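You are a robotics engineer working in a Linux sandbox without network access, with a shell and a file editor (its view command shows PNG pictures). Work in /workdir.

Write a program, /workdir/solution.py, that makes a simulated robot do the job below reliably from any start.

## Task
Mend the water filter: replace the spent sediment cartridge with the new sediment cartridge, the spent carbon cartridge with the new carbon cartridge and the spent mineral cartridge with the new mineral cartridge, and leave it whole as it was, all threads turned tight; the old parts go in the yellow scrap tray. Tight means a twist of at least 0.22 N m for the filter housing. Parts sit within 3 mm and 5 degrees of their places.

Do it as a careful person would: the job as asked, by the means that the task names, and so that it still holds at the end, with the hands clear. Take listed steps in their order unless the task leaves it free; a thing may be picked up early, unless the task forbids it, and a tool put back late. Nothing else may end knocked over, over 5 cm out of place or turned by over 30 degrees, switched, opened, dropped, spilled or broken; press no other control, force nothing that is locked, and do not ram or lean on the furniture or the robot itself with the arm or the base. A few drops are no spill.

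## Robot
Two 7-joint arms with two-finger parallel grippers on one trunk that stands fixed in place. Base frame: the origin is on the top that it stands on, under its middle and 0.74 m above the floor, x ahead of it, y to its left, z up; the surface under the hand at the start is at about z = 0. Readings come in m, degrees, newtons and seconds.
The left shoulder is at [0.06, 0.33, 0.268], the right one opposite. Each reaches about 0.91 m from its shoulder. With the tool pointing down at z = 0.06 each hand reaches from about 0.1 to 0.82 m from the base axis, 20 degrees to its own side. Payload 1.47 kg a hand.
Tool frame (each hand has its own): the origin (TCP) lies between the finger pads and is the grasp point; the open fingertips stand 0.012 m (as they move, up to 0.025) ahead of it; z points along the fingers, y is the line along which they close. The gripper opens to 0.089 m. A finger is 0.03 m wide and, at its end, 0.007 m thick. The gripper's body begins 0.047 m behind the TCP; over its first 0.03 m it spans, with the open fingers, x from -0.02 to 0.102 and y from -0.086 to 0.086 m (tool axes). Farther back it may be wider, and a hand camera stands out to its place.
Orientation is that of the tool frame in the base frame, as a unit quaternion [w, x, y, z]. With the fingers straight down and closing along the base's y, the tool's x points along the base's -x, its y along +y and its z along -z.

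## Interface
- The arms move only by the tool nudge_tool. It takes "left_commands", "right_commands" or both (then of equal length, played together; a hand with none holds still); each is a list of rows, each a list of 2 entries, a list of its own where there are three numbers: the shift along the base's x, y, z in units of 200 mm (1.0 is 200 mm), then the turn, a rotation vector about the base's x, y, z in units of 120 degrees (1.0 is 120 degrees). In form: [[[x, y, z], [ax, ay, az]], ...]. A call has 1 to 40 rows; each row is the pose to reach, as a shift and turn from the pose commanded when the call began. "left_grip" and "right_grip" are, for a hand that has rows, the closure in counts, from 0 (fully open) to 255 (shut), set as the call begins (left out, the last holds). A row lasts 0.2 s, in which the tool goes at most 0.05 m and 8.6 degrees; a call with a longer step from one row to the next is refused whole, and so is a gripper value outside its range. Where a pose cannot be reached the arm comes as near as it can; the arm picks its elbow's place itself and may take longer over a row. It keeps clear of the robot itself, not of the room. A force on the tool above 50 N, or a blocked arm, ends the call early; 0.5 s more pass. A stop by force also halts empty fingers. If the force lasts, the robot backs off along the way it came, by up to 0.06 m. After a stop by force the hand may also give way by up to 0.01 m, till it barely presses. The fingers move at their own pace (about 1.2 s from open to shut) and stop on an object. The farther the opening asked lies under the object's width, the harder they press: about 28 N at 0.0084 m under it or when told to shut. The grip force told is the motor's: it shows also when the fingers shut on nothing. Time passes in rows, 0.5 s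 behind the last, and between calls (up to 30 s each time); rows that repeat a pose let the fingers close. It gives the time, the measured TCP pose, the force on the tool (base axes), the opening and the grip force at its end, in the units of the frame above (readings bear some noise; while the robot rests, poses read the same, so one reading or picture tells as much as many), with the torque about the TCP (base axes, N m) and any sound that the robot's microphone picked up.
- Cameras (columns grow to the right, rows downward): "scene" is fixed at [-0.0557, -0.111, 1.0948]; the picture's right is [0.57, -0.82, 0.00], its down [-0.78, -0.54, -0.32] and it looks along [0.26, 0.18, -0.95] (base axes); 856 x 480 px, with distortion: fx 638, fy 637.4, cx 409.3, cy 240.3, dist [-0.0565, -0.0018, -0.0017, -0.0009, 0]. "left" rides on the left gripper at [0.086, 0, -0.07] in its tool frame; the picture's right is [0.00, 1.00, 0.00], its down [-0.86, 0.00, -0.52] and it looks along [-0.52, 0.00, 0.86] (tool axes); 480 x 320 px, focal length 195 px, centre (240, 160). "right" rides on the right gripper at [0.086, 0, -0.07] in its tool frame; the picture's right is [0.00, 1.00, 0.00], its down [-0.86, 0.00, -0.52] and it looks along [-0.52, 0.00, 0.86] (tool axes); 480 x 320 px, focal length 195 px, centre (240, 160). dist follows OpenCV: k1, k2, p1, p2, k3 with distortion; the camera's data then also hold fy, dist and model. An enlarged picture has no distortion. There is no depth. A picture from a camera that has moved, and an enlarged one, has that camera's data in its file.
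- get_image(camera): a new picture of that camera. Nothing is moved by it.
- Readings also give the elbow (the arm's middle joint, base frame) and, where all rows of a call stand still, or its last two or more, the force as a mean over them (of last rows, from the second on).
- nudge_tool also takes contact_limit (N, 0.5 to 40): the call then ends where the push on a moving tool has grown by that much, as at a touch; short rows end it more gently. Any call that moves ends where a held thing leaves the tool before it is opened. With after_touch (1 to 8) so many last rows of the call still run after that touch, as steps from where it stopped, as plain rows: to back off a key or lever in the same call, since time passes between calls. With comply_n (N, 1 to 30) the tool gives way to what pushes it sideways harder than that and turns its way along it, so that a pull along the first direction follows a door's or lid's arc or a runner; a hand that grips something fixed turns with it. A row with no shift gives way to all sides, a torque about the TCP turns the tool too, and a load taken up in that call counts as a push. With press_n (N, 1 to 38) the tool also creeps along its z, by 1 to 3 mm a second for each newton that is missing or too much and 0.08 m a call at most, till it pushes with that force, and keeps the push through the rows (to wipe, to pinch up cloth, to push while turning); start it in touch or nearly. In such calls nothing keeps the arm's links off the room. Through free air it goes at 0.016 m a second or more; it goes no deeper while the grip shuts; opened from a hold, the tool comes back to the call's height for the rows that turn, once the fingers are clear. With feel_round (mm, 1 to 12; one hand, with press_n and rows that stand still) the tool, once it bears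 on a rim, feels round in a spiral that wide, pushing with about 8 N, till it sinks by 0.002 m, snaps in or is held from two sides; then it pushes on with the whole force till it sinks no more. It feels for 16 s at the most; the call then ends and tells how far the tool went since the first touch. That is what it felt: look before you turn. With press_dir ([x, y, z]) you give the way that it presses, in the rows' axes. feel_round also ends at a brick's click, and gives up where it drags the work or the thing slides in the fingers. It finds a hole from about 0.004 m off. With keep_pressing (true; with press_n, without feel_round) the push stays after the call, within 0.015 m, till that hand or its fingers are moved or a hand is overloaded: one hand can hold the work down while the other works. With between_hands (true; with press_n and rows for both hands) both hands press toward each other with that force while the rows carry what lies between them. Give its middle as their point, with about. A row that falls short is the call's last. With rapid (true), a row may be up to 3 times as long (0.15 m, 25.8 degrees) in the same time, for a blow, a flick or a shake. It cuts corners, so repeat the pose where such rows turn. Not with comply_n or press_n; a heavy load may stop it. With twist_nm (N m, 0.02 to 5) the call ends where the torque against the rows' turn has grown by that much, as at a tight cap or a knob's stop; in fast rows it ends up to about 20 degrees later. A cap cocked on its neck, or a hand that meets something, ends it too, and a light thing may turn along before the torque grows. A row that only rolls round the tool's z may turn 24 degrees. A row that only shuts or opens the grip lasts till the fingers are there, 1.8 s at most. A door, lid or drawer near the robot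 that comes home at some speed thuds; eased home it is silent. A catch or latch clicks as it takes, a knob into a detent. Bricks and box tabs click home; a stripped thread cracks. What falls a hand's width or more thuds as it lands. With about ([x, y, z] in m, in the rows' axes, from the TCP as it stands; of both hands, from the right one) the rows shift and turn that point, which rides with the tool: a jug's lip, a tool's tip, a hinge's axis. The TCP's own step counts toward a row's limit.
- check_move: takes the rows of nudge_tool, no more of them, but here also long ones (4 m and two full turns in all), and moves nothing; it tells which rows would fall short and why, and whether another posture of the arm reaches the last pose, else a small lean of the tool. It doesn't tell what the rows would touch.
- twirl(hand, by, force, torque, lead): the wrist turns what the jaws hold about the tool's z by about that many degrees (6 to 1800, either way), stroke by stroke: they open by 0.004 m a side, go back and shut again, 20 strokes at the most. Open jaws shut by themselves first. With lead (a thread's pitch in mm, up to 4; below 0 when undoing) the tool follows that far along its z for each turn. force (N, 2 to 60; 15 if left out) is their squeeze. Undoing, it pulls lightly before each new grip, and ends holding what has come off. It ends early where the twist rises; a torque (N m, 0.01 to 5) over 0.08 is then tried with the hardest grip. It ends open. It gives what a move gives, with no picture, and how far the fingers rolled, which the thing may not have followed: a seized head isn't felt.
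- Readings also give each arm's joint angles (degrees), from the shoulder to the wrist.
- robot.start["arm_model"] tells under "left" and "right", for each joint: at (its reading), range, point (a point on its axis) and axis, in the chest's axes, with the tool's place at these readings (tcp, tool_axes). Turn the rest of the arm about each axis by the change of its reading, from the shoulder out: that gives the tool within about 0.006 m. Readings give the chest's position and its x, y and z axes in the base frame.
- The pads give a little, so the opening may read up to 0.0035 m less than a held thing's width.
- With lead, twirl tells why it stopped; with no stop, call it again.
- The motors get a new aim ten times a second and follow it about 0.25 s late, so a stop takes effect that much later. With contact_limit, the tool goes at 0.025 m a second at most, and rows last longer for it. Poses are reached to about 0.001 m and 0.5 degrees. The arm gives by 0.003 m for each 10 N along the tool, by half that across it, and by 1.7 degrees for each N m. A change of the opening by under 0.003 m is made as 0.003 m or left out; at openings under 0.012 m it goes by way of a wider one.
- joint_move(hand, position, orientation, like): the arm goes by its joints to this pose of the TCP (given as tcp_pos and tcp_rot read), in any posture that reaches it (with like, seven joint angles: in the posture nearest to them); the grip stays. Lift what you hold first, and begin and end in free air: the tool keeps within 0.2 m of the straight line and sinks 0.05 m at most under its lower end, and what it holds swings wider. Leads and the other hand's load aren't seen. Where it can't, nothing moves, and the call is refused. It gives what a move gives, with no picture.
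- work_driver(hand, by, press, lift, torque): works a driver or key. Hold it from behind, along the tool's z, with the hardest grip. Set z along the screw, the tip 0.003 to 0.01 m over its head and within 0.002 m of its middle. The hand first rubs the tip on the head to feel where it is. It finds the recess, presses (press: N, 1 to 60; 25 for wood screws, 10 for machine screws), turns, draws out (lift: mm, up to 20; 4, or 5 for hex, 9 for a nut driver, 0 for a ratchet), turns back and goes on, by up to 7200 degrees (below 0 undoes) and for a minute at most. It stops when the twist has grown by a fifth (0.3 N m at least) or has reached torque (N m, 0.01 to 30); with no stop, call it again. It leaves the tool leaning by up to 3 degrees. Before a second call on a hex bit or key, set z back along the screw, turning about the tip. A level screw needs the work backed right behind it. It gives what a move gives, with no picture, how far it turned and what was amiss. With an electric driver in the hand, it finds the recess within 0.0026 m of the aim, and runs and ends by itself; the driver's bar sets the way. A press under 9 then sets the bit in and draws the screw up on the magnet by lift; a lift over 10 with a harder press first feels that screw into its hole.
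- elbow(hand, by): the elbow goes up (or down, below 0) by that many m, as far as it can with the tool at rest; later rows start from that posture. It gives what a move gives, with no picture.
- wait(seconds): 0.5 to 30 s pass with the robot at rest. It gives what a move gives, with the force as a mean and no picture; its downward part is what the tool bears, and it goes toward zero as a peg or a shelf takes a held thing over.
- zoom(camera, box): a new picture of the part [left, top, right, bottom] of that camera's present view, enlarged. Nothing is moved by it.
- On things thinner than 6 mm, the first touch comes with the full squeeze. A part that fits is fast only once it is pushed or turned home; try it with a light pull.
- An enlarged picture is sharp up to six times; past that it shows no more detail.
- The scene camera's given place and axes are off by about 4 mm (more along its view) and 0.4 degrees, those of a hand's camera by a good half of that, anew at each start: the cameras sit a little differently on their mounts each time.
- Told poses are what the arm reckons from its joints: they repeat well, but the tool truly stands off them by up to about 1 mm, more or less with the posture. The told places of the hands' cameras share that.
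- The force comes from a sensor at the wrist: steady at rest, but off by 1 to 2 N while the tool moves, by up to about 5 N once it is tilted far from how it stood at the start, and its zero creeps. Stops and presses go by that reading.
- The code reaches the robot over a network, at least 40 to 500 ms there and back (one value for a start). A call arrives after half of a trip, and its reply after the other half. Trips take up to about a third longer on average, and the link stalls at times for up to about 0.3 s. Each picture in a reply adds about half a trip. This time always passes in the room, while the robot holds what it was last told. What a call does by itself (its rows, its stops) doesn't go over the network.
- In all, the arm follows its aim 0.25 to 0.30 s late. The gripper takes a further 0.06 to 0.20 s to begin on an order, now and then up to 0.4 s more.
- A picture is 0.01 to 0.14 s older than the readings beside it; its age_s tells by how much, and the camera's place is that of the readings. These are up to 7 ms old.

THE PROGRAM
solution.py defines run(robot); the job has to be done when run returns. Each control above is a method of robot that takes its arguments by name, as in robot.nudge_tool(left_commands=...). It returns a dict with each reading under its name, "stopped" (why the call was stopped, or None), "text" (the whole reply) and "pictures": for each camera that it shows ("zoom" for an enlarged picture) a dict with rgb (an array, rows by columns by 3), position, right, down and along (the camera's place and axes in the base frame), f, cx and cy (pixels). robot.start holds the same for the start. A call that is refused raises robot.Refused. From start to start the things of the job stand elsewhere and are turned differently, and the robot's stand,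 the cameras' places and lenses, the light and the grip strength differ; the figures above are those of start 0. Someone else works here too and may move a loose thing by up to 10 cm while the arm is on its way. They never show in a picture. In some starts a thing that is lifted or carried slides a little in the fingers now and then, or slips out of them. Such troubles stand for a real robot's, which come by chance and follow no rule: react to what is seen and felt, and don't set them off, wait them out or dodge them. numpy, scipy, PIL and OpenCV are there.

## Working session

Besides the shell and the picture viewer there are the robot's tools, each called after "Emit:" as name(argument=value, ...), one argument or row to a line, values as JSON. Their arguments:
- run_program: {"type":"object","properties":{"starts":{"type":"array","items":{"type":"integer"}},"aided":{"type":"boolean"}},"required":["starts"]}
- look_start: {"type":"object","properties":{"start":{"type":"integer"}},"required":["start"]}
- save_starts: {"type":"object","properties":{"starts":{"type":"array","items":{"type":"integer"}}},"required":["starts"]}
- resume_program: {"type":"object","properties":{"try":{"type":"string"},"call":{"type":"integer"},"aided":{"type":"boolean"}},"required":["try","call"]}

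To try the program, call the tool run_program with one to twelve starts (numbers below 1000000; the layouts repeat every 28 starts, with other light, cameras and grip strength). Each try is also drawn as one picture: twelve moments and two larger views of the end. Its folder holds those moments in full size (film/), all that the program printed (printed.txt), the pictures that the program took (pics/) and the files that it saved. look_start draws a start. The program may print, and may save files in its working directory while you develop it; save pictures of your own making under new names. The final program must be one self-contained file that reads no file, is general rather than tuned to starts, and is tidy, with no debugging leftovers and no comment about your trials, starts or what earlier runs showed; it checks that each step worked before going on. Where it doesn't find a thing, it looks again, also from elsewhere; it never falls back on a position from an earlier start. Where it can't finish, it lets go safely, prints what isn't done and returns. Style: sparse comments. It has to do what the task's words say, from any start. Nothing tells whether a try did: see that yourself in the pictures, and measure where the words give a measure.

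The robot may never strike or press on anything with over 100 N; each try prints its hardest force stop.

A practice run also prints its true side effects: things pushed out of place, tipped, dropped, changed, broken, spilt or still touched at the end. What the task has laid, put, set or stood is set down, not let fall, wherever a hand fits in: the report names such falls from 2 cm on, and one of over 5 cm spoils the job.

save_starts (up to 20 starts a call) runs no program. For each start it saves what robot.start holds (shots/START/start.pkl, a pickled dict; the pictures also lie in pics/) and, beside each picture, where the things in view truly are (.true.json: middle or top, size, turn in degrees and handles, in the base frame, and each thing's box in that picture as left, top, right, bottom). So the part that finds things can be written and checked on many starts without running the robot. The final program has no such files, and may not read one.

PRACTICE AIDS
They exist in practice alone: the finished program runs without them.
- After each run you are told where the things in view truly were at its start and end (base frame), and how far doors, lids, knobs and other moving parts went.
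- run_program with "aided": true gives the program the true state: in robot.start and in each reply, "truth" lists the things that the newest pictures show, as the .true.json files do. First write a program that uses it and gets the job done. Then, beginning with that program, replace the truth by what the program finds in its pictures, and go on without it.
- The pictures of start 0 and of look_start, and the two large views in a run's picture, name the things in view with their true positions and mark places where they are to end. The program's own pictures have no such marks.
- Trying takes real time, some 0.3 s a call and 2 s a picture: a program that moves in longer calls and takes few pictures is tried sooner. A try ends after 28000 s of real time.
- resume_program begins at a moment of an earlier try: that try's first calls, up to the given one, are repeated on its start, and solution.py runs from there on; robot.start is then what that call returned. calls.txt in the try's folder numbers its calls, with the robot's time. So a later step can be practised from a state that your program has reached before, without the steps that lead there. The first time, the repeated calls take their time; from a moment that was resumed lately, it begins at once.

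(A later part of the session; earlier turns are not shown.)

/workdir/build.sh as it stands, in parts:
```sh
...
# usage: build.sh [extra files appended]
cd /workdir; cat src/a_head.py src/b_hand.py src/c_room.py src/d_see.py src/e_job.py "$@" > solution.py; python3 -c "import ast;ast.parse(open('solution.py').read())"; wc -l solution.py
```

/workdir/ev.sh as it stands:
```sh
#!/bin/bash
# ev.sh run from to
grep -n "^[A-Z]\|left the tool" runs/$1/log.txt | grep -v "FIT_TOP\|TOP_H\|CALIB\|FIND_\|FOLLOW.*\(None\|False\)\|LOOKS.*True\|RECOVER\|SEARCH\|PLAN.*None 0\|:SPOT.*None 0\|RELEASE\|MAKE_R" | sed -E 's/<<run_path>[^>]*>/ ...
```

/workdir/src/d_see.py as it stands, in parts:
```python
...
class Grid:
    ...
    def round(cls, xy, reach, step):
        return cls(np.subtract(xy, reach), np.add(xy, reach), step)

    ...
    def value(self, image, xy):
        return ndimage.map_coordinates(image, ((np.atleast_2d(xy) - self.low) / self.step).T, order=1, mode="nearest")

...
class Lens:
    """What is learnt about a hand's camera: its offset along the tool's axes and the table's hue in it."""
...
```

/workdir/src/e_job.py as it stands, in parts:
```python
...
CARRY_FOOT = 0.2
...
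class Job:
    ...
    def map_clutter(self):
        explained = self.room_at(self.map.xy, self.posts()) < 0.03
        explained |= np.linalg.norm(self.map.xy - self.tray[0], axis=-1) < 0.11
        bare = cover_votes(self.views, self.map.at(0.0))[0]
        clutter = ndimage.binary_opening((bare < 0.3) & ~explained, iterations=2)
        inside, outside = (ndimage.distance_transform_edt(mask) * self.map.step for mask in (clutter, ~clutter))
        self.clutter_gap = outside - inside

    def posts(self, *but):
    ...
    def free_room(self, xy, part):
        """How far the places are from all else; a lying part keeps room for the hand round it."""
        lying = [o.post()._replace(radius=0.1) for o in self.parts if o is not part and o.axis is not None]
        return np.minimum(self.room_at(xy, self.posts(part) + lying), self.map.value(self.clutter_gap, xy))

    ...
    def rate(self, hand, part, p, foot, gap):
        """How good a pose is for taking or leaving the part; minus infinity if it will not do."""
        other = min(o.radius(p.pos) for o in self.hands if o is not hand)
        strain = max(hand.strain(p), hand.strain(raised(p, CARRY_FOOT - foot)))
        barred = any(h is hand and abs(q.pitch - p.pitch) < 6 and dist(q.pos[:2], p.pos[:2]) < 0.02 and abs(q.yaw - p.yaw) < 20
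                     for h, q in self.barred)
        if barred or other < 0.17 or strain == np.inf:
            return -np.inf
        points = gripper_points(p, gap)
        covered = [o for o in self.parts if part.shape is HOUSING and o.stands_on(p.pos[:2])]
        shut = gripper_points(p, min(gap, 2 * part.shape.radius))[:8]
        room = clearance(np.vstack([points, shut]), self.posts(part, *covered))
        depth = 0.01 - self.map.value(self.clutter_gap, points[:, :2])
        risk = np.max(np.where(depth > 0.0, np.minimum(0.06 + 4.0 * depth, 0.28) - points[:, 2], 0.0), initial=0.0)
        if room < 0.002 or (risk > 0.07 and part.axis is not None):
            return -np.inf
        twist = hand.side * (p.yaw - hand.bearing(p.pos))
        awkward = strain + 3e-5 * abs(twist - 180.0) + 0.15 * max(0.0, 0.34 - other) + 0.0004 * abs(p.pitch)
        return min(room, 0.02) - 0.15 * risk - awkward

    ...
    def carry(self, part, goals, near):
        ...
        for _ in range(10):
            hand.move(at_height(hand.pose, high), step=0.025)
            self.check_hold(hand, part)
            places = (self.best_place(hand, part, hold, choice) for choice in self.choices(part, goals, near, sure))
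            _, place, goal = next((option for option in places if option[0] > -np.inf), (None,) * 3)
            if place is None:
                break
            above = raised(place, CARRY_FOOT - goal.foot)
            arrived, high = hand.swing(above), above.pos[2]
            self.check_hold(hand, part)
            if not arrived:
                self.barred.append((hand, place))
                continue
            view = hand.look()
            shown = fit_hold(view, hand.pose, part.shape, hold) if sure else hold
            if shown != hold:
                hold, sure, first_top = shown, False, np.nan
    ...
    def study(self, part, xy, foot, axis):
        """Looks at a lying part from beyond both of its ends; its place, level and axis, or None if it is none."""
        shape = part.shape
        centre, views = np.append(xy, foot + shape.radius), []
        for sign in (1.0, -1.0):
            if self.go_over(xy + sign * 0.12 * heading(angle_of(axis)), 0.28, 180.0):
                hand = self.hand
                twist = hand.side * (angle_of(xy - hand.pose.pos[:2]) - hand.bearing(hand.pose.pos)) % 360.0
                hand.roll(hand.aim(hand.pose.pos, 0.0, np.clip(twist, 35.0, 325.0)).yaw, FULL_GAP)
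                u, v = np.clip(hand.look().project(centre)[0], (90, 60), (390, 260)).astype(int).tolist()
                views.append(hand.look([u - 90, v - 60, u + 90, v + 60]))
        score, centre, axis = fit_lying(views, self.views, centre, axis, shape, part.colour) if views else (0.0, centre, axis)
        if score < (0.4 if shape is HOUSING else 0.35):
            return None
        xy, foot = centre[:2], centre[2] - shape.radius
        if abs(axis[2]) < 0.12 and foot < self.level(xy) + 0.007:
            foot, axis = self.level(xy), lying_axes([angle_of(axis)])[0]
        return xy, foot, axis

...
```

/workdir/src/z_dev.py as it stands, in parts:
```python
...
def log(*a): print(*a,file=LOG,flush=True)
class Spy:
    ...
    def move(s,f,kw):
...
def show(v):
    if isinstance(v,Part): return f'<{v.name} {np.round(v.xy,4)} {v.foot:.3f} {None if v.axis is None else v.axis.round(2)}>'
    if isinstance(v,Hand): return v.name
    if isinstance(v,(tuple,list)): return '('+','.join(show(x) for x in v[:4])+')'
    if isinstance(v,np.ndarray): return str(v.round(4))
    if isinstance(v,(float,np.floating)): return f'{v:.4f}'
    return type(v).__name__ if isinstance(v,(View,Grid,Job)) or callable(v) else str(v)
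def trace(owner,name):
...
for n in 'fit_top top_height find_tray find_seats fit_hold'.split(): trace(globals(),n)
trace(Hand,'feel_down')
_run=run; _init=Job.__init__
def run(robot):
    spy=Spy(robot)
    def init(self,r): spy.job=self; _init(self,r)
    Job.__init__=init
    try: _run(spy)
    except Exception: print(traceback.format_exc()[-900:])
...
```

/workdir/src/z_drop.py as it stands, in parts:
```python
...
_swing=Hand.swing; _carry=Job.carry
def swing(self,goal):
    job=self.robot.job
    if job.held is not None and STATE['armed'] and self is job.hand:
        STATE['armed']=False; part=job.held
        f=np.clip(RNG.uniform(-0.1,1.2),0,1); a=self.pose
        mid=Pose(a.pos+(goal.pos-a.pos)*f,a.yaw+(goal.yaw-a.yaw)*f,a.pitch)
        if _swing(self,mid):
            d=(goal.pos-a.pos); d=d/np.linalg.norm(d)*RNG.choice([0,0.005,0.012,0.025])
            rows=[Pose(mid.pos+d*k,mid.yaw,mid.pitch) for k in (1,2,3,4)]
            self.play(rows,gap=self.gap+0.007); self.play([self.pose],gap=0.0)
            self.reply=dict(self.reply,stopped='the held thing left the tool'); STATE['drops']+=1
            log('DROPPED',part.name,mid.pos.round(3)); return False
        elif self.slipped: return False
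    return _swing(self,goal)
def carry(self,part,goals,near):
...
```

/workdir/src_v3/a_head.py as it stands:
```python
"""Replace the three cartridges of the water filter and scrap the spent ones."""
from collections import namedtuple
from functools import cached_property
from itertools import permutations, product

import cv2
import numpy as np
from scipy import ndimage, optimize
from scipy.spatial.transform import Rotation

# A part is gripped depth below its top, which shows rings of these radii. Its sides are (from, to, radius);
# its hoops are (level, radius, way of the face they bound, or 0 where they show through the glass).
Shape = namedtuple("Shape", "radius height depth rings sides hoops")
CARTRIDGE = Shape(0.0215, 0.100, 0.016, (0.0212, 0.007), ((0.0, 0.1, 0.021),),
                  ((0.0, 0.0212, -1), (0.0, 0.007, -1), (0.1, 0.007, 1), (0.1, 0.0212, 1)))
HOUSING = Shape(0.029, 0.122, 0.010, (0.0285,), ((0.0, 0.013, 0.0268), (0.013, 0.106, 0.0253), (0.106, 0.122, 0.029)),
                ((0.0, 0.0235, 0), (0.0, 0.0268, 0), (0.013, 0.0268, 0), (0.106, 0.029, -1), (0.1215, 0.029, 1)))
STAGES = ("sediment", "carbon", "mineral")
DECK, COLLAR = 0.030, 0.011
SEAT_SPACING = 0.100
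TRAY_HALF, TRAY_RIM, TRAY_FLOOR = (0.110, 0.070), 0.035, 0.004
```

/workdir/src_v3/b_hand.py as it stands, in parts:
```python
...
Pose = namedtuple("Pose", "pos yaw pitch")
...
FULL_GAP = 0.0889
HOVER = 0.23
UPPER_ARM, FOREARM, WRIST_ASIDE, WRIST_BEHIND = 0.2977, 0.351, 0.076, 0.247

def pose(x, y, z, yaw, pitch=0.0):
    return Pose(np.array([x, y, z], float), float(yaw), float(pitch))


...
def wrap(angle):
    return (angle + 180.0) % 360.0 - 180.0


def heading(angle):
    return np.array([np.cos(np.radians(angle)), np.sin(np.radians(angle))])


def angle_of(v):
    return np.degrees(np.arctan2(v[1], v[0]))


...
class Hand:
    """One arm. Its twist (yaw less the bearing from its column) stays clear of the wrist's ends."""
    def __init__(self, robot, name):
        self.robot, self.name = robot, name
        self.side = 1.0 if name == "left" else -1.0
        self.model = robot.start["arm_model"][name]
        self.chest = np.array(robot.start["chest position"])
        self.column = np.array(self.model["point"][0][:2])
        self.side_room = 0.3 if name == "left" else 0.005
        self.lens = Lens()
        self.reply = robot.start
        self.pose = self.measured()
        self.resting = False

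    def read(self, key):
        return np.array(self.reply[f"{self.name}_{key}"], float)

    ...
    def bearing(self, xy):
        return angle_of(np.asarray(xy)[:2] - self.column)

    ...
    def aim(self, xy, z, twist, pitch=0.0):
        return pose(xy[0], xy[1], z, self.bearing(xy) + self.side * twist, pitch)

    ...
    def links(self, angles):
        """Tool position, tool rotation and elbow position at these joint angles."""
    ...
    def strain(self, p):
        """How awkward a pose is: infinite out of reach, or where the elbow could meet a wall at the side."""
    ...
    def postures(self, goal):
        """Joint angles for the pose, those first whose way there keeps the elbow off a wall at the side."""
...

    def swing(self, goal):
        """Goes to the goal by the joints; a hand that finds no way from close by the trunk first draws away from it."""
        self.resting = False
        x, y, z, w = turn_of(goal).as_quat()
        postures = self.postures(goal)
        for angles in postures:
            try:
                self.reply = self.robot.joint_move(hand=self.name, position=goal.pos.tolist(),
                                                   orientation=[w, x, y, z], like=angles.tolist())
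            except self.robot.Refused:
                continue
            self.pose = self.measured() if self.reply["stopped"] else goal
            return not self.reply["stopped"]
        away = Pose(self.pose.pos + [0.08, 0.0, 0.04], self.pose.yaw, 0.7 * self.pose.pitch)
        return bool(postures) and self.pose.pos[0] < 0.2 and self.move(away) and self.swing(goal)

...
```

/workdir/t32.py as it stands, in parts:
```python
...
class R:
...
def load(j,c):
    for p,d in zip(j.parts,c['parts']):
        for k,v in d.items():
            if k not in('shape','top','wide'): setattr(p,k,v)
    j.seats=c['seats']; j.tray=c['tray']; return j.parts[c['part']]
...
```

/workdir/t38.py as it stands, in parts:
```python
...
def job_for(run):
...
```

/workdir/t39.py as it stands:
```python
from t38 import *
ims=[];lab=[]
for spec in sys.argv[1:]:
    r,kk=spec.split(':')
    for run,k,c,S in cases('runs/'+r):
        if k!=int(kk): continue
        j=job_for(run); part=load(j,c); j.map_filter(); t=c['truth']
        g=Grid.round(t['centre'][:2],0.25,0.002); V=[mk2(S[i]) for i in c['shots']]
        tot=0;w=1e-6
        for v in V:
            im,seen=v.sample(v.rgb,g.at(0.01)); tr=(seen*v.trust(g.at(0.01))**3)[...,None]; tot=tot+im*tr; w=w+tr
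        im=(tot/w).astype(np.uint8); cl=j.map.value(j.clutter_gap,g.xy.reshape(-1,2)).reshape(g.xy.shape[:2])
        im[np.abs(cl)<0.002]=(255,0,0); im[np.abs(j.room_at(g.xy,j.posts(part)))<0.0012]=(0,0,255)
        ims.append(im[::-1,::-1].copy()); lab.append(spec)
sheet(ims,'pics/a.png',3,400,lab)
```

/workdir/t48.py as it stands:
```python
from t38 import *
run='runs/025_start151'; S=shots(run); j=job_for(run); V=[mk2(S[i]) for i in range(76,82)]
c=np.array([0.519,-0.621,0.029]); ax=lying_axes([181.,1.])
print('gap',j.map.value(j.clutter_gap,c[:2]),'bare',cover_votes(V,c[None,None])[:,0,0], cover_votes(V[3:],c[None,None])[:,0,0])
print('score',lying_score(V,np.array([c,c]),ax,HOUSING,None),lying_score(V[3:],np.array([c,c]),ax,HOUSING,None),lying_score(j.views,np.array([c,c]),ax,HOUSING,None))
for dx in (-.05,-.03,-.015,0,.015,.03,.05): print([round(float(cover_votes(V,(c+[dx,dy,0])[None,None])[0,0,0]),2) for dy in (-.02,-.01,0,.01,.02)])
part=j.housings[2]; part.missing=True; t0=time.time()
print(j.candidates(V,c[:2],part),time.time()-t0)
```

```bash
cd /workdir && n=$(grep -n "1388.6" runs/026_start169/log.txt | head -1 | cut -d: -f1); ./ev.sh 026_start169 $((n-75)) $((n-14)) 200 | grep -v MOVE_SEATS; sed -n "$((n-12)),$((n+12))p" runs/026_start169/log.txt | cut -c1-260 | sed -E 's/ +/ /g; s/Tz=[-0-9.]+ //' | cut -c1-210; grep -n "force\|blocked" runs/026_start169/log.txt | cut -c1-130
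```

```text
912:UNSCREW (left,<carbon housing [0.217 0.130] 0.030 None>) -> None
919:FIT_HOLD (([0.36 0.08 0.312],140.194,0),(0,0.112,0)) -> (0,0.112,0)
920:LOOKS_FREE (View,(table,[0.36 0.08],0,0.014)) -> False
924:FIT_HOLD (([0.36 0.02 0.312],134.060,0),(0,0.112,0)) -> (0,0.112,0)
925:LOOKS_FREE (View,(table,[0.36 0.02],0,0.016)) -> False
929:FIT_HOLD (([0.36 0.14 0.312],132.652,0),(0,0.112,0)) -> (0,0.112,0)
934:FEEL_DOWN (([0.36 0.14 0.094],132.652,0),4) -> 0.030
935:SET_DOWN (left,<carbon housing [0.217 0.130] 0.030 None>,([0.36 0.14 0.112],132.652,0),(table,[0.36 0.14],0,0.017)) -> True
942:PLAN (<spent carbon [0.217 0.130] 0.030 None>) -> (left,([0.217 0.130 0.114 ],128.314,0),(0,0.084,0))
951:FEEL_DOWN (([0.218 0.130 0.114 ],128.314,0),5) -> 0.000
958:FIT_HOLD (([ 0.372 -0.231 0.284 ],104.047,0),(0,0.084,0)) -> (0,0.084,0)
965:FEEL_DOWN (([ 0.372 -0.231 0.07 ],104.047,0),4) -> 0.018
966:SET_DOWN (left,<spent carbon [0.218 0.130] 0.030 None>,([ 0.372 -0.231 0.088 ],104.047,0),(tray,[ 0.372 -0.231],0.004,0)) -> True
SPOT (left,<spent carbon cartridge [ 0.3726 -0.2313] 0.004 None>) -> None 0.0s
RELEASE (left,<spent carbon cartridge [ 0.3726 -0.2313] 0.004 None>,(tray,[ 0.3721 -0.2319],0.0040,0.0000),True) -> None 0.0s
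PLAN (<new carbon cartridge [0.4417 0.5613] 0.000 None>,((seat,[0.2175 0.1306],0.0300,0.0000))) -> (left,([0.4417 0.5613 0.084 ],211.2205,0.0000),(0.0000,0.0840,0.0000)) 0.1s
 1378.7 l n=4 p=[0.3722, -0.2319, 0.2299] F=[0.2, 0.0, -1.0] g=0.0644 el=0.143 q=[ 60 36 2 66 -1 78 -14] stops so far: 2, the hardest at 52 N
 1380.7 l n=0 p=[0.5929, 0.2349, 0.2467] F=[0.5, -1.5, -1.4] g=0.0644 el=0.31 q=[10 13 0 98 0 68 -8] stopped (left hand): the force on the tool passed its limit at 50 N (the readings are from after the stop); t
PLAN (<new carbon cartridge [0.4417 0.5613] 0.000 None>,((seat,[0.2175 0.1306],0.0300,0.0000))) -> (left,([0.4417 0.5613 0.084 ],181.2205,0.0000),(0.0000,0.0840,0.0000)) 0.1s
 1384.0 l n=0 p=[0.4437, 0.5605, 0.2357] F=[3.0, -1.7, 7.2] g=0.0664 el=0.3481 q=[-30 -4 -2 120 1 65 -32] stops so far: 3, the hardest at 52 N
 1385.4 l n=4 p=[0.4472, 0.5632, 0.2338] F=[-1.9, -0.4, 4.9] g=0.0648 el=0.3488 q=[-30 -4 -2 120 2 63 -35] {'left_grip': 69} stopped in row 4 (left hand): the force on the tool passed its limit at 50 N (the rea
 shot 194 carry/reach_round/spot
FIT_TOP ([0.4417 0.5613],0.1000,(0.0215,0.1000,0.0160,(0.0212,0.0070))) -> (0.0433,[0.4473 0.5509]) 0.0s
SPOT (left,<new carbon cartridge [0.4417 0.5613] 0.000 None>) raised Lost(<<run_path>.Part object at 0x7f331f3bb890>)
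 1387.2 l n=1 p=[0.4482, 0.5631, 0.2318] F=[0.2, 0.3, 1.5] g=0.0668 el=0.3479 q=[-29 -4 -2 120 1 63 -33] {'left_grip': 69} stops so far: 4, the hardest at 52 N
 1388.6 l n=3 p=[0.4484, 0.5631, 0.2326] F=[-0.2, 1.8, 1.1] g=0.0664 el=0.3479 q=[-30 -4 -2 121 1 62 -33] stopped in row 3 (left hand): the held thing left the tool; the commanded pose is now the measured one s
 1389.7 l n=0 p=[0.4535, 0.5515, 0.2361] F=[0.2, -2.0, -0.5] g=0.0648 el=0.3479 q=[-28 -4 -2 120 2 64 -36] stopped (left hand): the held thing left the tool; the commanded pose is now the measured one stops so 
 1392.3 l n=0 p=[0.2956, 0.0317, 0.3302] F=[0.6, -0.1, -0.9] g=0.0648 el=0.3649 q=[ 51 -19 1 119 0 80 -100] stops so far: 4, the hardest at 52 N
 1393.8 l n=1 p=[0.2956, 0.0318, 0.3301] F=[0.7, -0.1, -0.9] g=0.0888 el=0.3649 q=[ 51 -19 1 119 0 80 -100] {'left_grip': 0} stops so far: 4, the hardest at 52 N
 shot 195 recover/views_over
 1396.1 l n=6 p=[0.2959, 0.0319, 0.33] F=[0.5, 0.0, -0.3] g=0.0888 el=0.3488 q=[ 35 -20 13 119 5 80 -4] {'left_grip': 0} stops so far: 4, the hardest at 52 N
 shot 196 recover/views_over
 1398.4 l n=6 p=[0.2957, 0.0316, 0.33] F=[0.1, 0.0, -1.0] g=0.0888 el=0.329 q=[ 19 -22 27 119 10 81 91] {'left_grip': 0} stops so far: 4, the hardest at 52 N
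 shot 197 recover/views_over
MOVE_SEATS ({0: array([0.21553723, 0.23462337]), 2: array([0.21753723, 0.03062337])},0.0070) -> None 0.0s
FOLLOW_FILTER ((View,View,View)) -> None 0.1s
 1403.5 l n=0 p=[0.4414, 0.5617, 0.33] F=[0.3, 0.0, -0.7] g=0.0888 el=0.3411 q=[ -28 -6 -3 107 0 79 -100] stops so far: 4, the hardest at 52 N
 1404.4 l n=1 p=[0.4417, 0.5609, 0.3299] F=[0.2, -0.1, -0.6] g=0.0888 el=0.3411 q=[ -28 -7 -3 108 0 79 -100] {'left_grip': 0} stops so far: 4, the hardest at 52 N
110:  148.0 l n=8 p=[0.3603, 0.0996, 0.1118] F=[-0.4, -0.2, 0.1] Tz=0.0 g=0.0576 el=0.318 q=[ 35  -7   2 145   0  41   0] {'contac
111:  149.1 l n=3 p=[0.3602, 0.0997, 0.1118] F=[-0.7, 0.1, 0.4] Tz=0.01 g=0.0576 el=0.3179 q=[ 35  -7   2 145   0  41   0] {'conta
141:  181.1 l n=8 p=[0.3645, -0.1753, 0.0879] F=[-0.3, 0.0, -0.2] Tz=0.0 g=0.042 el=0.1641 q=[56 32  3 98 -2 51  2] {'contact_limi
142:  182.2 l n=3 p=[0.3641, -0.1745, 0.088] F=[-0.4, 0.1, 0.4] Tz=0.01 g=0.042 el=0.164 q=[56 31  3 98 -2 50  2] {'contact_limit'
222:  306.0 l n=8 p=[0.4451, 0.5743, 0.0341] F=[0.1, 0.3, -0.9] Tz=0.01 g=0.0428 el=0.416 q=[ -35   21    1  124    5   43 -158] {
223:  307.1 l n=3 p=[0.4453, 0.5737, 0.0334] F=[-0.1, -0.4, -0.5] Tz=0.01 g=0.0428 el=0.4169 q=[ -35   21    1  124    5   43 -157
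277:  403.2 l n=0 p=[0.6074, 0.3395, 0.2958] F=[-0.2, -0.2, -1.3] Tz=0.02 g=0.0428 el=0.3319 q=[-3  8  4 98 -4 68 27]  stopped (le
282:  409.7 l n=3 p=[0.3774, -0.0484, 0.271] F=[0.2, -1.3, 1.5] Tz=0.01 g=0.0428 el=0.246 q=[ 59   9   4 102 -29  81 -71]  stopped
283:  410.9 l n=9 p=[0.3781, -0.0484, 0.2708] F=[0.2, -1.9, 0.9] Tz=0.06 g=0.0428 el=0.2452 q=[ 59   9   4 102 -29  81 -71] {'cont
284:  412.0 l n=9 p=[0.3777, -0.0479, 0.2713] F=[0.1, -1.9, 0.5] Tz=0.06 g=0.0428 el=0.2461 q=[ 59   9   4 102 -29  80 -71] {'cont
336:  501.3 l n=7 p=[0.3263, 0.4973, 0.0652] F=[-0.2, -0.3, 0.3] Tz=0.01 g=0.0 el=0.327 q=[-32 -11   0 160   0  31  77] {'contact_
388:  591.4 l n=8 p=[0.3453, 0.4425, 0.0648] F=[-0.2, -0.2, 0.0] Tz=0.0 g=0.0648 el=0.3271 q=[-20 -12  -1 162   0  31   1] {'conta
389:  592.7 l n=3 p=[0.345, 0.4426, 0.0594] F=[0.4, -0.4, 0.4] Tz=0.0 g=0.0648 el=0.329 q=[-20 -11  -2 162   0  30   1] {'contact_
444:  689.6 l n=8 p=[0.4449, 0.5736, 0.0308] F=[-0.1, -0.3, 0.5] Tz=0.0 g=0.0428 el=0.402 q=[-32  17  -1 132   0  31  28] {'contac
445:  690.8 l n=3 p=[0.4452, 0.5739, 0.0308] F=[0.2, 0.0, 0.7] Tz=0.0 g=0.0428 el=0.402 q=[-31  17  -1 132   0  31  28] {'contact_
503:  797.0 l n=8 p=[0.2281, 0.3824, 0.0864] F=[0.9, 1.2, 0.4] Tz=0.14 g=0.0428 el=0.3249 q=[-16 -15  -2 158   0  69   0] {'contac
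504:  798.1 l n=3 p=[0.2281, 0.3824, 0.0864] F=[0.8, 1.2, -0.2] Tz=0.13 g=0.0428 el=0.3249 q=[-16 -15  -2 158   0  69   0] {'conta
559:  854.6 l n=7 p=[0.2171, 0.2294, 0.1143] F=[0.3, -0.1, 0.0] Tz=0.0 g=0.0428 el=0.4501 q=[ 32 -60   1 179   1  60  -1] {'contac
560:  855.9 l n=3 p=[0.2174, 0.2296, 0.1143] F=[1.6, -0.7, -0.4] Tz=0.01 g=0.0428 el=0.4491 q=[ 32 -60   1 179   1  60  -1] {'cont
730:  1047.5 l n=8 p=[0.4404, 0.5601, 0.084] F=[-0.5, -0.3, 0.3] Tz=0.01 g=0.0428 el=0.376 q=[-27   8  -4 133   1  39   0] {'conta
731:  1048.7 l n=3 p=[0.4406, 0.5603, 0.084] F=[-0.6, -0.4, 0.6] Tz=0.01 g=0.0428 el=0.376 q=[-27   8  -4 133   1  39   0] {'conta
805:  1174.8 l n=8 p=[0.3005, 0.3786, 0.0665] F=[1.9, -1.1, -0.6] Tz=0.26 g=0.0552 el=0.2729 q=[ 28  14   1 149 -45  77 166] {'con
806:  1175.9 l n=3 p=[0.3002, 0.3787, 0.0664] F=[1.4, -0.8, -0.5] Tz=0.28 g=0.0552 el=0.273 q=[ 28  14   1 149 -45  77 166] {'cont
861:  1234.3 l n=7 p=[0.2174, 0.2305, 0.1477] F=[-0.2, 0.9, 0.1] Tz=0.02 g=0.0568 el=0.4541 q=[ 32 -63   1 174   1  68 -16] {'cont
932:  1339.3 l n=8 p=[0.3597, 0.1401, 0.1322] F=[0.0, -0.1, -1.4] Tz=0.0 g=0.0568 el=0.3389 q=[ 31 -14   1 148   1  46 -15] {'cont
933:  1340.7 l n=4 p=[0.3599, 0.1398, 0.1247] F=[0.1, 0.4, 0.6] Tz=0.0 g=0.0568 el=0.336 q=[ 31 -13   1 149   0  44 -15] {'contact
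963:  1371.7 l n=8 p=[0.3726, -0.2321, 0.0883] F=[0.1, 0.2, -1.2] Tz=0.01 g=0.0412 el=0.1251 q=[ 60  42   1  80  -1  58 -14] {'con
964:  1372.9 l n=3 p=[0.3726, -0.232, 0.0884] F=[0.0, 0.1, -1.7] Tz=0.0 g=0.0408 el=0.1259 q=[ 60  42   1  80  -1  58 -14] {'conta
975:  1380.7 l n=0 p=[0.5929, 0.2349, 0.2467] F=[0.5, -1.5, -1.4] Tz=0.01 g=0.0644 el=0.31 q=[10 13  0 98  0 68 -8]  stopped (left
978:  1385.4 l n=4 p=[0.4472, 0.5632, 0.2338] F=[-1.9, -0.4, 4.9] Tz=-0.74 g=0.0648 el=0.3488 q=[-30  -4  -2 120   2  63 -35] {'le
1046:  1485.4 l n=8 p=[0.2649, 0.7313, 0.2059] F=[-1.0, -1.2, -0.3] Tz=0.03 g=0.0648 el=0.3671 q=[ -57   -2   -6  123    0   59 -1
1047:  1486.6 l n=7 p=[0.2649, 0.7311, 0.2049] F=[-1.1, -1.2, 0.3] Tz=0.0 g=0.0648 el=0.3671 q=[ -57   -2   -6  124    0   58 -126
```

```bash
cd /workdir && python3 - <<'E'
import json,glob
for f in sorted(glob.glob('shots/*/*scene*.true.json')+glob.glob('shots/*/pics/*scene*.true.json'))[:3]:
    T=json.load(open(f)); T=T if isinstance(T,list) else T.get('things',T)
    print(f,[ {k:v for k,v in t.items() if k!='box'} for t in T if 'leaflet' in t['name']])
E
head -30 ds.py | cut -c1-160; ls runs/025_start150
```

```text
shots/0/pics/000_scene.true.json [{'name': 'water filter leaflet', 'centre': [0.575, 0.017, 0.133], 'size': [0.42, 0.193, 0.265], 'yaw': -104.0, 'tilt': 0, 'foot_top_z': [0.0, 0.265]}]
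shots/1/pics/000_scene.true.json [{'name': 'water filter leaflet', 'centre': [0.517, 0.22, 0.133], 'size': [0.42, 0.193, 0.265], 'yaw': -81.0, 'tilt': 0, 'foot_top_z': [0.0, 0.265]}]
shots/10/pics/000_scene.true.json [{'name': 'water filter leaflet', 'centre': [0.622, -0.126, 0.133], 'size': [0.42, 0.193, 0.265], 'yaw': -94.0, 'tilt': 0, 'foot_top_z': [0.0, 0.265]}]
import pickle,glob,numpy as np,cv2
RUNS=sorted(glob.glob('runs/014_start*')+glob.glob('runs/015_start*')+glob.glob('runs/016_start*'))
def shots(run):
    S=pickle.load(open(run+'/shots.pkl','rb'))
    for s in S:
        for k in ('position','right','down','along'): s[k]=np.array(s[k],float)
    return S
def sheet(ims,out,cols,w=None,labels=None):
    ims=[np.ascontiguousarray(i if i.ndim==3 else np.dstack([i]*3)).astype(np.uint8) for i in ims]
    if w: ims=[cv2.resize(i,(w,int(i.shape[0]*w/i.shape[1])),interpolation=cv2.INTER_AREA) for i in ims]
    H=max(i.shape[0] for i in ims);W=max(i.shape[1] for i in ims)
    rows=-(-len(ims)//cols);o=np.zeros((rows*H,cols*W,3),np.uint8)
    for k,i in enumerate(ims):
        if labels: cv2.putText(i,str(labels[k]),(3,12),0,0.4,(255,0,0),1)
        o[k//cols*H:k//cols*H+i.shape[0],k%cols*W:k%cols*W+i.shape[1]]=i
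    cv2.imwrite(out,o[...,::-1])
calls.txt
film
film.png
log.txt
pics
printed.txt
shots.pkl
solution.py
```

View /workdir/runs/026_start169/film.png

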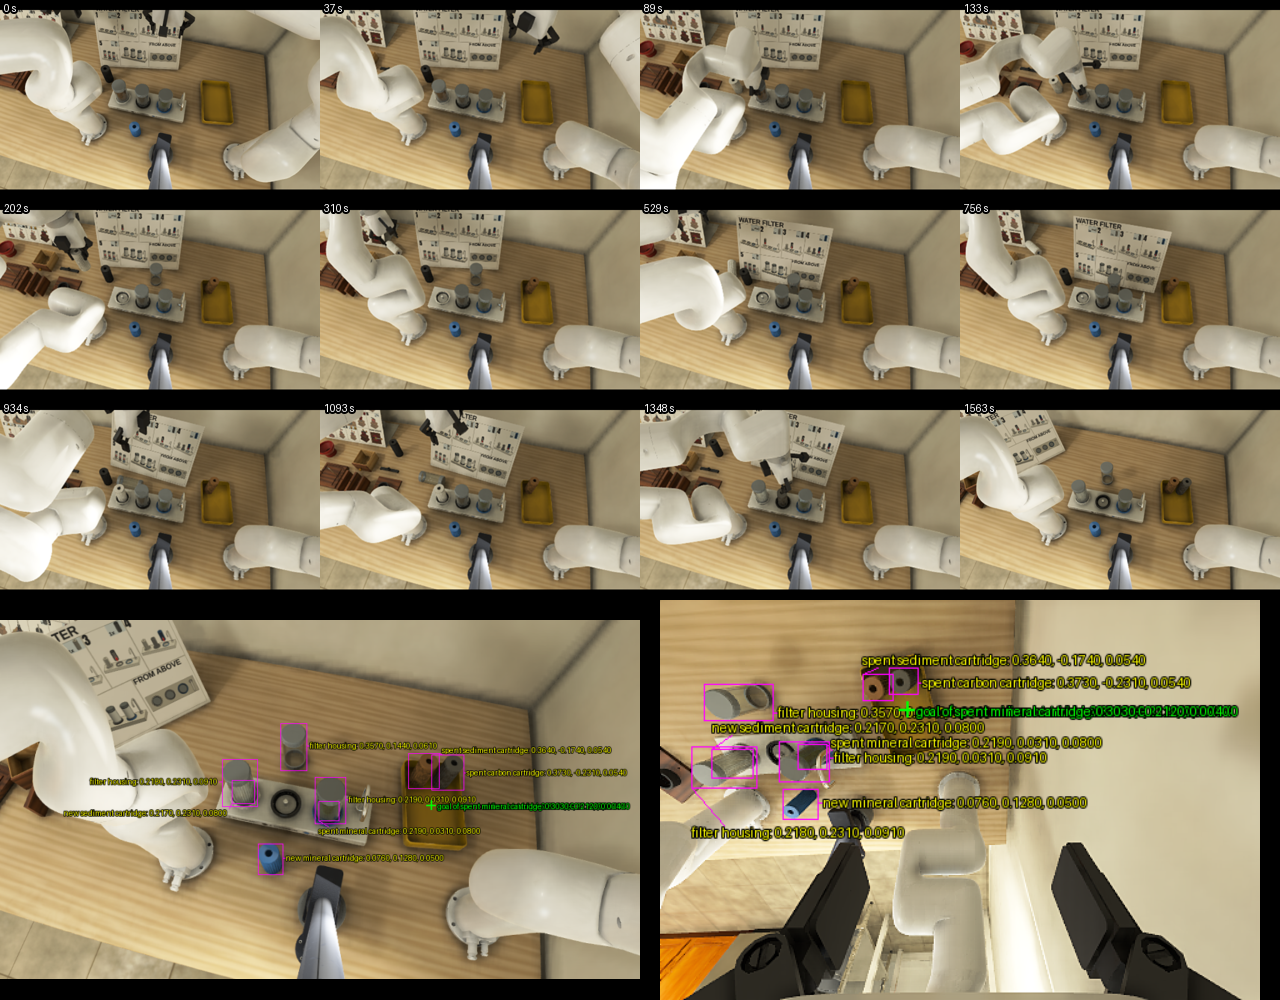

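```bash
cd /workdir && cat > t50.py <<'E'
from t38 import *
import re,json
def leaflet(start):
    n=start%28
    for f in glob.glob(f'shots/{n}/pics/000_scene.true.json'):
        T=json.load(open(f)); T=T if isinstance(T,list) else T.get('things',T)
        T=[t for t in T if t['name']=='water filter leaflet']
        if T: return T[0]
def swings(r):
    last={}; 
    for l in open(r+'/log.txt'):
        m=re.match(r'\s+(\S+) ([lr]) n=(\d+) p=\[(.*?)\].* g=(\S+) .*q=\[(.*?)\]',l)
        if m:
            q=np.array(m[6].split(),float); h=m[2]
            if m[3]=='0' and h in last: yield float(m[1]),h,last[h],q,float(m[5])
            last[h]=q
H={'l':Hand(R(),'left'),'r':Hand(R(),'right')}
def true_gap(t,hand,q0,q1,hang):
    P=np.array([hand.links(q)[0] for q in np.linspace(q0,q1,25)]); c=np.array(t['centre'][:2])
    a=(P[:,:2]-c)@heading(t['yaw']); d=(P[:,:2]-c)@heading(t['yaw']+90)+0.0965; z=P[:,2]-hang
    # distance to ramp prism
    A=np.maximum(np.abs(a)-0.21,0); s=np.linspace(0,1,30); prof=np.concatenate([np.c_[0.193*s,0.265*np.minimum(1,1.3*s)]])
    D=np.sqrt((d[:,None]-prof[:,0])**2+np.maximum(z[:,None]-prof[:,1],0)**2).min(1)
    return np.hypot(A,D).min()
if __name__=='__main__':
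  for r in sorted(glob.glob(sys.argv[1])):
    t=leaflet(int(r.split('start')[1]))
    if not t: print(r,'?'); continue
    G=sorted((round(true_gap(t,H[h],a,b,0.11 if g<0.06 else 0.012),3),T,h) for T,h,a,b,g in swings(r))
    print(r[5:8]+r[-3:],t['centre'][0],[float(g[0]) for g in G[:3]],end=' | ')
E
python3 t50.py 'runs/02[0156]_*'
```

```text
020100 0.613 [0.202, 0.207, 0.225] | 020101 0.587 [0.135, 0.153, 0.159] | 020102 0.568 [0.147, 0.148, 0.168] | 020103 0.626 [0.14, 0.16, 0.178] | 020104 0.648 [0.17, 0.172, 0.177] | 020105 0.63 [0.172, 0.174, 0.178] | 020106 0.56 [0.171, 0.172, 0.173] | 020107 0.631 [0.196, 0.202, 0.215] | 020108 0.639 [0.146, 0.157, 0.164] | 020109 0.64 [0.153, 0.173, 0.186] | 020110 0.622 [0.134, 0.136, 0.139] | 020111 0.601 [0.15, 0.153, 0.157] | 021100 0.613 [0.152, 0.152, 0.206] | 021108 0.639 [0.144, 0.153, 0.164] | 021111 0.601 [0.146, 0.149, 0.151] | 021112 0.575 [0.097, 0.103, 0.154] | 021113 0.517 [0.125, 0.154, 0.156] | 021114 0.632 [0.177, 0.182, 0.184] | 021115 0.58 [0.118, 0.123, 0.128] | 021116 0.601 [0.143, 0.149, 0.152] | 021117 0.62 [0.056, 0.067, 0.116] | 021118 0.639 [0.169, 0.17, 0.184] | 021119 0.58 [0.129, 0.137, 0.148] | 021120 0.602 [0.151, 0.153, 0.159] | 025150 0.622 [0.195, 0.211, 0.214] | 025151 0.608 [0.073, 0.074, 0.074] | 025152 0.555 [0.038, 0.081, 0.123] | 025153 0.548 [0.071, 0.093, 0.147] | 025154 0.635 [0.141, 0.148, 0.15] | 025155 0.591 [0.157, 0.179, 0.189] | 025156 0.613 [0.068, 0.078, 0.188] | 025157 0.587 [0.138, 0.14, 0.141] | 025158 0.568 [0.145, 0.148, 0.165] | 025159 0.626 [0.136, 0.16, 0.178] | 025160 0.648 [0.168, 0.17, 0.179] | 025161 0.63 [0.171, 0.171, 0.178] | 026136 0.639 [0.15, 0.163, 0.163] | 026143 0.58 [0.085, 0.122, 0.128] | 026151 0.608 [0.168, 0.175, 0.212] | 026162 0.56 [0.042, 0.045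, 0.116] | 026163 0.631 [0.179, 0.209, 0.217] | 026164 0.639 [0.111, 0.112, 0.123] | 026165 0.64 [0.14, 0.154, 0.166] | 026166 0.622 [0.013, 0.04, 0.079] | 026167 0.601 [0.076, 0.076, 0.111] | 026168 0.575 [0.009, 0.063, 0.097] | 026169 0.517 [0.0, 0.0, 0.0] | 026170 0.632 [0.178, 0.178, 0.181] | 
```

```bash
cd /workdir && cat > t51.py <<'E'
from t50 import *
for r in sorted(glob.glob('runs/02[156]_*')):
    t=leaflet(int(r.split('start')[1]))
    for T,h,a,b,g in swings(r):
        hang=0.11 if g<0.06 else 0.012
        v=true_gap(t,H[h],a,b,hang)
        if v<0.075: print(r[5:8]+r[-3:],T,h,g,round(v,3),'ends',round(true_gap(t,H[h],a,a,hang),3),round(true_gap(t,H[h],b,b,hang),3),H[h].links(a)[0].round(2),H[h].links(b)[0].round(2))
E
python3 t51.py
```

```text
021117 261.9 l 0.0427 0.067 ends 0.366 0.119 [ 0.17 -0.06  0.23] [0.49 0.24 0.25]
021117 286.6 l 0.0648 0.056 ends 0.143 0.17 [0.49 0.24 0.23] [0.5  0.24 0.33]
025151 837.8 r 0.0889 0.074 ends 0.565 0.074 [ 0.24 -0.53  0.58] [ 0.55 -0.14  0.29]
025151 844.7 r 0.0889 0.074 ends 0.074 0.561 [ 0.55 -0.15  0.29] [ 0.24 -0.53  0.58]
025151 854.8 r 0.0889 0.073 ends 0.561 0.073 [ 0.24 -0.53  0.58] [ 0.55 -0.15  0.29]
025151 863.4 r 0.0889 0.074 ends 0.074 0.329 [ 0.55 -0.15  0.28] [ 0.27 -0.11  0.33]
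025152 610.5 l 0.0425 0.038 ends 0.063 0.21 [0.5  0.2  0.28] [ 0.32 -0.12  0.28]
025153 547.5 l 0.0651 0.071 ends 0.243 0.146 [ 0.31 -0.22  0.23] [0.44 0.35 0.23]
025156 508.8 r 0.0644 0.068 ends 0.344 0.107 [ 0.26 -0.42  0.23] [0.55 0.09 0.23]
026162 910.4 l 0.0884 0.045 ends 0.462 0.045 [0.24 0.53 0.58] [0.57 0.22 0.28]
026162 917.5 l 0.0884 0.042 ends 0.042 0.13 [0.57 0.23 0.28] [0.5  0.05 0.28]
026166 616.8 l 0.0888 0.04 ends 0.292 0.096 [ 0.32 -0.02  0.22] [0.57 0.36 0.23]
026166 641.8 l 0.0576 0.013 ends 0.096 0.38 [0.57 0.36 0.23] [0.16 0.04 0.23]
026168 674.1 r 0.0547 0.009 ends 0.275 0.173 [ 0.22 -0.05  0.26] [ 0.58 -0.38  0.27]
026168 803.8 r 0.0572 0.063 ends 0.179 0.199 [ 0.58 -0.38  0.31] [ 0.32 -0.12  0.31]
026169 316.2 l 0.0648 0.046 ends 0.153 0.321 [0.45 0.57 0.23] [0.25 0.1  0.33]
026169 377.3 l 0.0888 0.046 ends 0.23 0.292 [0.47 0.66 0.29] [0.22 0.13 0.23]
026169 384.5 l 0.0888 0.017 ends 0.306 0.163 [0.22 0.03 0.23] [0.45 0.58 0.23]
026169 403.2 l 0.0428 0.007 ends 0.159 0.009 [0.45 0.58 0.23] [0.61 0.34 0.29]
026169 407.9 l 0.0428 0.0 ends 0.011 0.158 [0.61 0.33 0.27] [ 0.37 -0.04  0.28]
026169 417.4 l 0.0144 0.0 ends 0.152 0.134 [ 0.38 -0.05  0.27] [0.44 0.55 0.27]
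026169 424.8 l 0.0644 0.068 ends 0.146 0.317 [0.44 0.55 0.26] [0.25 0.1  0.33]
026169 575.3 l 0.0888 0.07 ends 0.085 0.29 [0.46 0.48 0.28] [0.22 0.13 0.23]
026169 655.7 l 0.0888 0.073 ends 0.091 0.29 [0.46 0.49 0.28] [0.22 0.14 0.23]
026169 700.5 l 0.0644 0.048 ends 0.152 0.318 [0.44 0.57 0.23] [0.25 0.1  0.33]
026169 761.4 l 0.0888 0.047 ends 0.238 0.292 [0.46 0.66 0.29] [0.22 0.13 0.23]
026169 768.4 l 0.0888 0.026 ends 0.307 0.152 [0.22 0.03 0.23] [0.44 0.57 0.23]
026169 1060.1 l 0.0652 0.049 ends 0.146 0.216 [0.44 0.56 0.23] [0.3  0.14 0.23]
026169 1380.7 l 0.0644 0.001 ends 0.303 0.002 [ 0.37 -0.23  0.23] [0.6  0.24 0.25]
026169 1384.0 l 0.0664 0.0 ends 0.002 0.148 [0.6  0.24 0.25] [0.44 0.56 0.24]
026169 1392.3 l 0.0648 0.034 ends 0.13 0.29 [0.45 0.55 0.24] [0.29 0.03 0.33]
026169 1481.4 l 0.0888 0.053 ends 0.307 0.379 [0.22 0.03 0.23] [0.27 0.73 0.24]
```

```bash
cd /workdir && python3 - <<'E'
def sub(path, old, new, n=1):
    s=open(path).read(); assert s.count(old)==n,(path,old[:50],s.count(old)); open(path,'w').write(s.replace(old,new))
B='src/b_hand.py'; J='src/e_job.py'
sub(B,'''        self.lens = Lens()
        self.reply''','''        self.lens, self.clutter_gap = Lens(), None
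        self.reply''')
sub(B,'''    def swing(self, goal):
        """Goes to the goal by the joints; a hand that finds no way from close by the trunk first draws away from it."""
''','''    def brush(self, postures, hang):
        """How near to clutter, and how low, the hand and what hangs under it come on the way through the postures."""
        path = np.array([self.links(q)[0] for a, b in zip(postures, postures[1:]) for q in np.linspace(a, b, 9)[1:]])
        return np.minimum(0.07 - self.clutter_gap(path[:, :2]), TALLEST + 0.02 + hang - path[:, 2]).max()

    def detour(self, goal, hang):
        """A pose nearer the column by way of which a swing to the goal stays farther from clutter, or None."""
        start, ends = self.read("joint angles"), self.postures(goal)
        direct = self.brush([start, ends[0]], hang) if ends and self.clutter_gap else 0.0
        way = heading((self.bearing(self.pose.pos) + self.bearing(goal.pos)) / 2)
        halfway = np.mean([(p.pos[2], p.yaw, p.pitch) for p in (self.pose, goal)], axis=0)
        for radius in (0.3, 0.36, 0.42) if direct > 0.0 else ():
            via = pose(*(self.column + radius * way), *halfway)
            middles = self.postures(via) if self.strain(via) < np.inf else []
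            if middles and self.brush([start, middles[0], ends[0]], hang) < direct - 0.01:
                return via
        return None

    def swing(self, goal, hang=0.02):
        via = self.detour(goal, hang)
        return (via is None or self.turn_joints(via)) and self.turn_joints(goal)

    def turn_joints(self, goal):
        """Goes to the goal by the joints; a hand that finds no way from close by the trunk first draws away from it."""
''')
sub(B,"self.move(away) and self.swing(goal)","self.move(away) and self.turn_joints(goal)")
sub(B,"HOVER = 0.23\n","HOVER, TALLEST = 0.23, 0.28\n")
sub(J,"arrived, high = hand.swing(above), above.pos[2]","arrived, high = hand.swing(above, above.pos[2] - CARRY_FOOT), above.pos[2]")
sub(J,"        self.clutter_gap = outside - inside\n","        self.clutter_gap = self.left.clutter_gap = self.right.clutter_gap = partial(self.map.value, outside - inside)\n")
s=open(J).read(); s=s.replace("self.map.value(self.clutter_gap, ","self.clutter_gap(").replace("4.0 * depth, 0.28)","4.0 * depth, TALLEST)").replace("heading(angle_of(axis)), 0.28, 180.0)","heading(angle_of(axis)), TALLEST + 0.02, 180.0)"); open(J,'w').write(s)
sub('src/a_head.py',"import cached_property","import cached_property, partial")
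sub('src/z_drop.py',"def swing(self,goal):","def swing(self,goal,hang=0.02):")
sub('src/z_drop.py',"_swing(self,mid)","_swing(self,mid,hang)")
sub('src/z_drop.py',"return _swing(self,goal)","return _swing(self,goal,hang)")
sub('src/z_dev.py',"trace(Hand,'feel_down')","trace(Hand,'feel_down')\n_det=Hand.detour\ndef det(s,g,h):\n    v=_det(s,g,h)\n    if v: log('DETOUR',show(v))\n    return v\nHand.detour=det")
E
sed -i 's/j\.map\.value(j\.clutter_gap,/j.clutter_gap(/g' t48.py; grep -n "clutter_gap" t39.py | cut -c1-150
cat > t52.py <<'E'
from t50 import *
def P(hand,q):
    pos,axes,_=hand.links(q); yaw=angle_of(axes[:2,1])-90; near=hand.aim(pos,0,180+q[6]).yaw
    return Pose(pos,near+wrap(yaw-near),np.degrees(np.arctan2(axes[2,0],-axes[2,2])))
for r in sum([sorted(glob.glob(a)) for a in sys.argv[1:]],[]):
    t=leaflet(int(r.split('start')[1])); j=job_for(r); n=k=0; out=[]
    for T,h,a,b,g in swings(r):
        hand=j.left if h=='l' else j.right; hang=0.11 if g<0.06 else 0.012
        hand.reply=dict(hand.reply); hand.reply[hand.name+'_joint angles']=a; hand.pose=P(hand,a)
        v=true_gap(t,hand,a,b,hang); via=hand.detour(P(hand,b),hang); n+=1; w=v
        if via: k+=1; m=hand.postures(via)[0]; w=min(true_gap(t,hand,a,m,hang),true_gap(t,hand,m,b,hang))
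        if min(v,w)<0.08: out.append(f'{v:.2f}>{w:.2f}')
    print(r[5:8]+r[-3:],f'{k}/{n}',*out)
E
python3 t52.py 'runs/025_*' runs/021_start117 'runs/026_start16[689]'
```

```text
12:        im=(tot/w).astype(np.uint8); cl=j.map.value(j.clutter_gap,g.xy.reshape(-1,2)).reshape(g.xy.shape[:2])
025150 0/45
025151 3/93 0.07>0.07 0.07>0.07 0.07>0.07 0.07>0.07
025152 4/45 0.04>0.06
025153 3/38 0.07>0.13
025154 0/38
025155 0/40
025156 1/41 0.07>0.07 0.08>0.09
025157 1/63
025158 3/45
025159 1/40
025160 0/62
025161 0/42
021117 3/54 0.07>0.08 0.06>0.14
026166 10/116 0.08>0.10 0.08>0.12 0.04>0.08 0.01>0.06
026168 6/77 0.01>0.14 0.06>0.13
026169 6/138 0.05>0.05 0.05>0.05 0.02>0.02 0.01>0.01 0.00>0.00 0.00>0.03 0.07>0.07 0.07>0.07 0.07>0.07 0.05>0.05 0.05>0.05 0.03>0.08 0.05>0.05 0.00>0.00 0.00>0.00 0.03>0.03 0.05>0.05
```

```bash
cd /workdir && sed -i 's/j\.map\.value(j\.clutter_gap,/j.clutter_gap(/g' t39.py && python3 - <<'E'
def sub(path, old, new, n=1):
    s=open(path).read(); assert s.count(old)==n,(path,old[:50],s.count(old)); open(path,'w').write(s.replace(old,new))
B='src/b_hand.py'
sub(B,'''        """How near to clutter, and how low, the hand and what hangs under it come on the way through the postures."""
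        path = np.array([self.links(q)[0] for a, b in zip(postures, postures[1:]) for q in np.linspace(a, b, 9)[1:]])
        return np.minimum(0.07 - self.clutter_gap(path[:, :2]), TALLEST + 0.02 + hang - path[:, 2]).max()
''','''        """How far the hand and what hangs under it travel low and near to clutter on the way through the postures."""
        path = np.array([self.links(q)[0] for a, b in zip(postures, postures[1:]) for q in np.linspace(a, b, 13)])
        low, near = TALLEST + 0.02 + hang - path[:, 2], 0.07 - self.clutter_gap(path[:, :2])
        danger = np.clip(low / 0.03, 0.0, 1.0) * np.maximum(near / 0.07, 0.0)
        return (danger[1:] + danger[:-1]) / 2 @ np.linalg.norm(np.diff(path, axis=0), axis=1)
''')
sub(B,"if direct > 0.0 else ():","if direct > 0.02 else ():")
sub(B,"hang) < direct - 0.01:","hang) < direct - 0.02:")
E
python3 t52.py 'runs/025_*' runs/021_start117 'runs/026_start16[689]'
```

```text
025150 0/45
025151 5/93 0.07>0.07 0.07>0.07 0.07>0.07 0.07>0.07
025152 4/45 0.04>0.06
025153 3/38 0.07>0.13
025154 0/38
025155 0/40
025156 2/41 0.07>0.08 0.08>0.09
025157 1/63
025158 0/45
025159 1/40
025160 0/62
025161 0/42
021117 2/54 0.07>0.08 0.06>0.14
026166 8/116 0.08>0.10 0.08>0.12 0.04>0.08 0.01>0.06
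026168 6/77 0.01>0.14 0.06>0.13
026169 21/138 0.05>0.07 0.05>0.08 0.02>0.08 0.01>0.01 0.00>0.00 0.00>0.03 0.07>0.08 0.07>0.07 0.07>0.08 0.05>0.08 0.05>0.08 0.03>0.08 0.05>0.08 0.00>0.00 0.00>0.00 0.03>0.07 0.05>0.12
```

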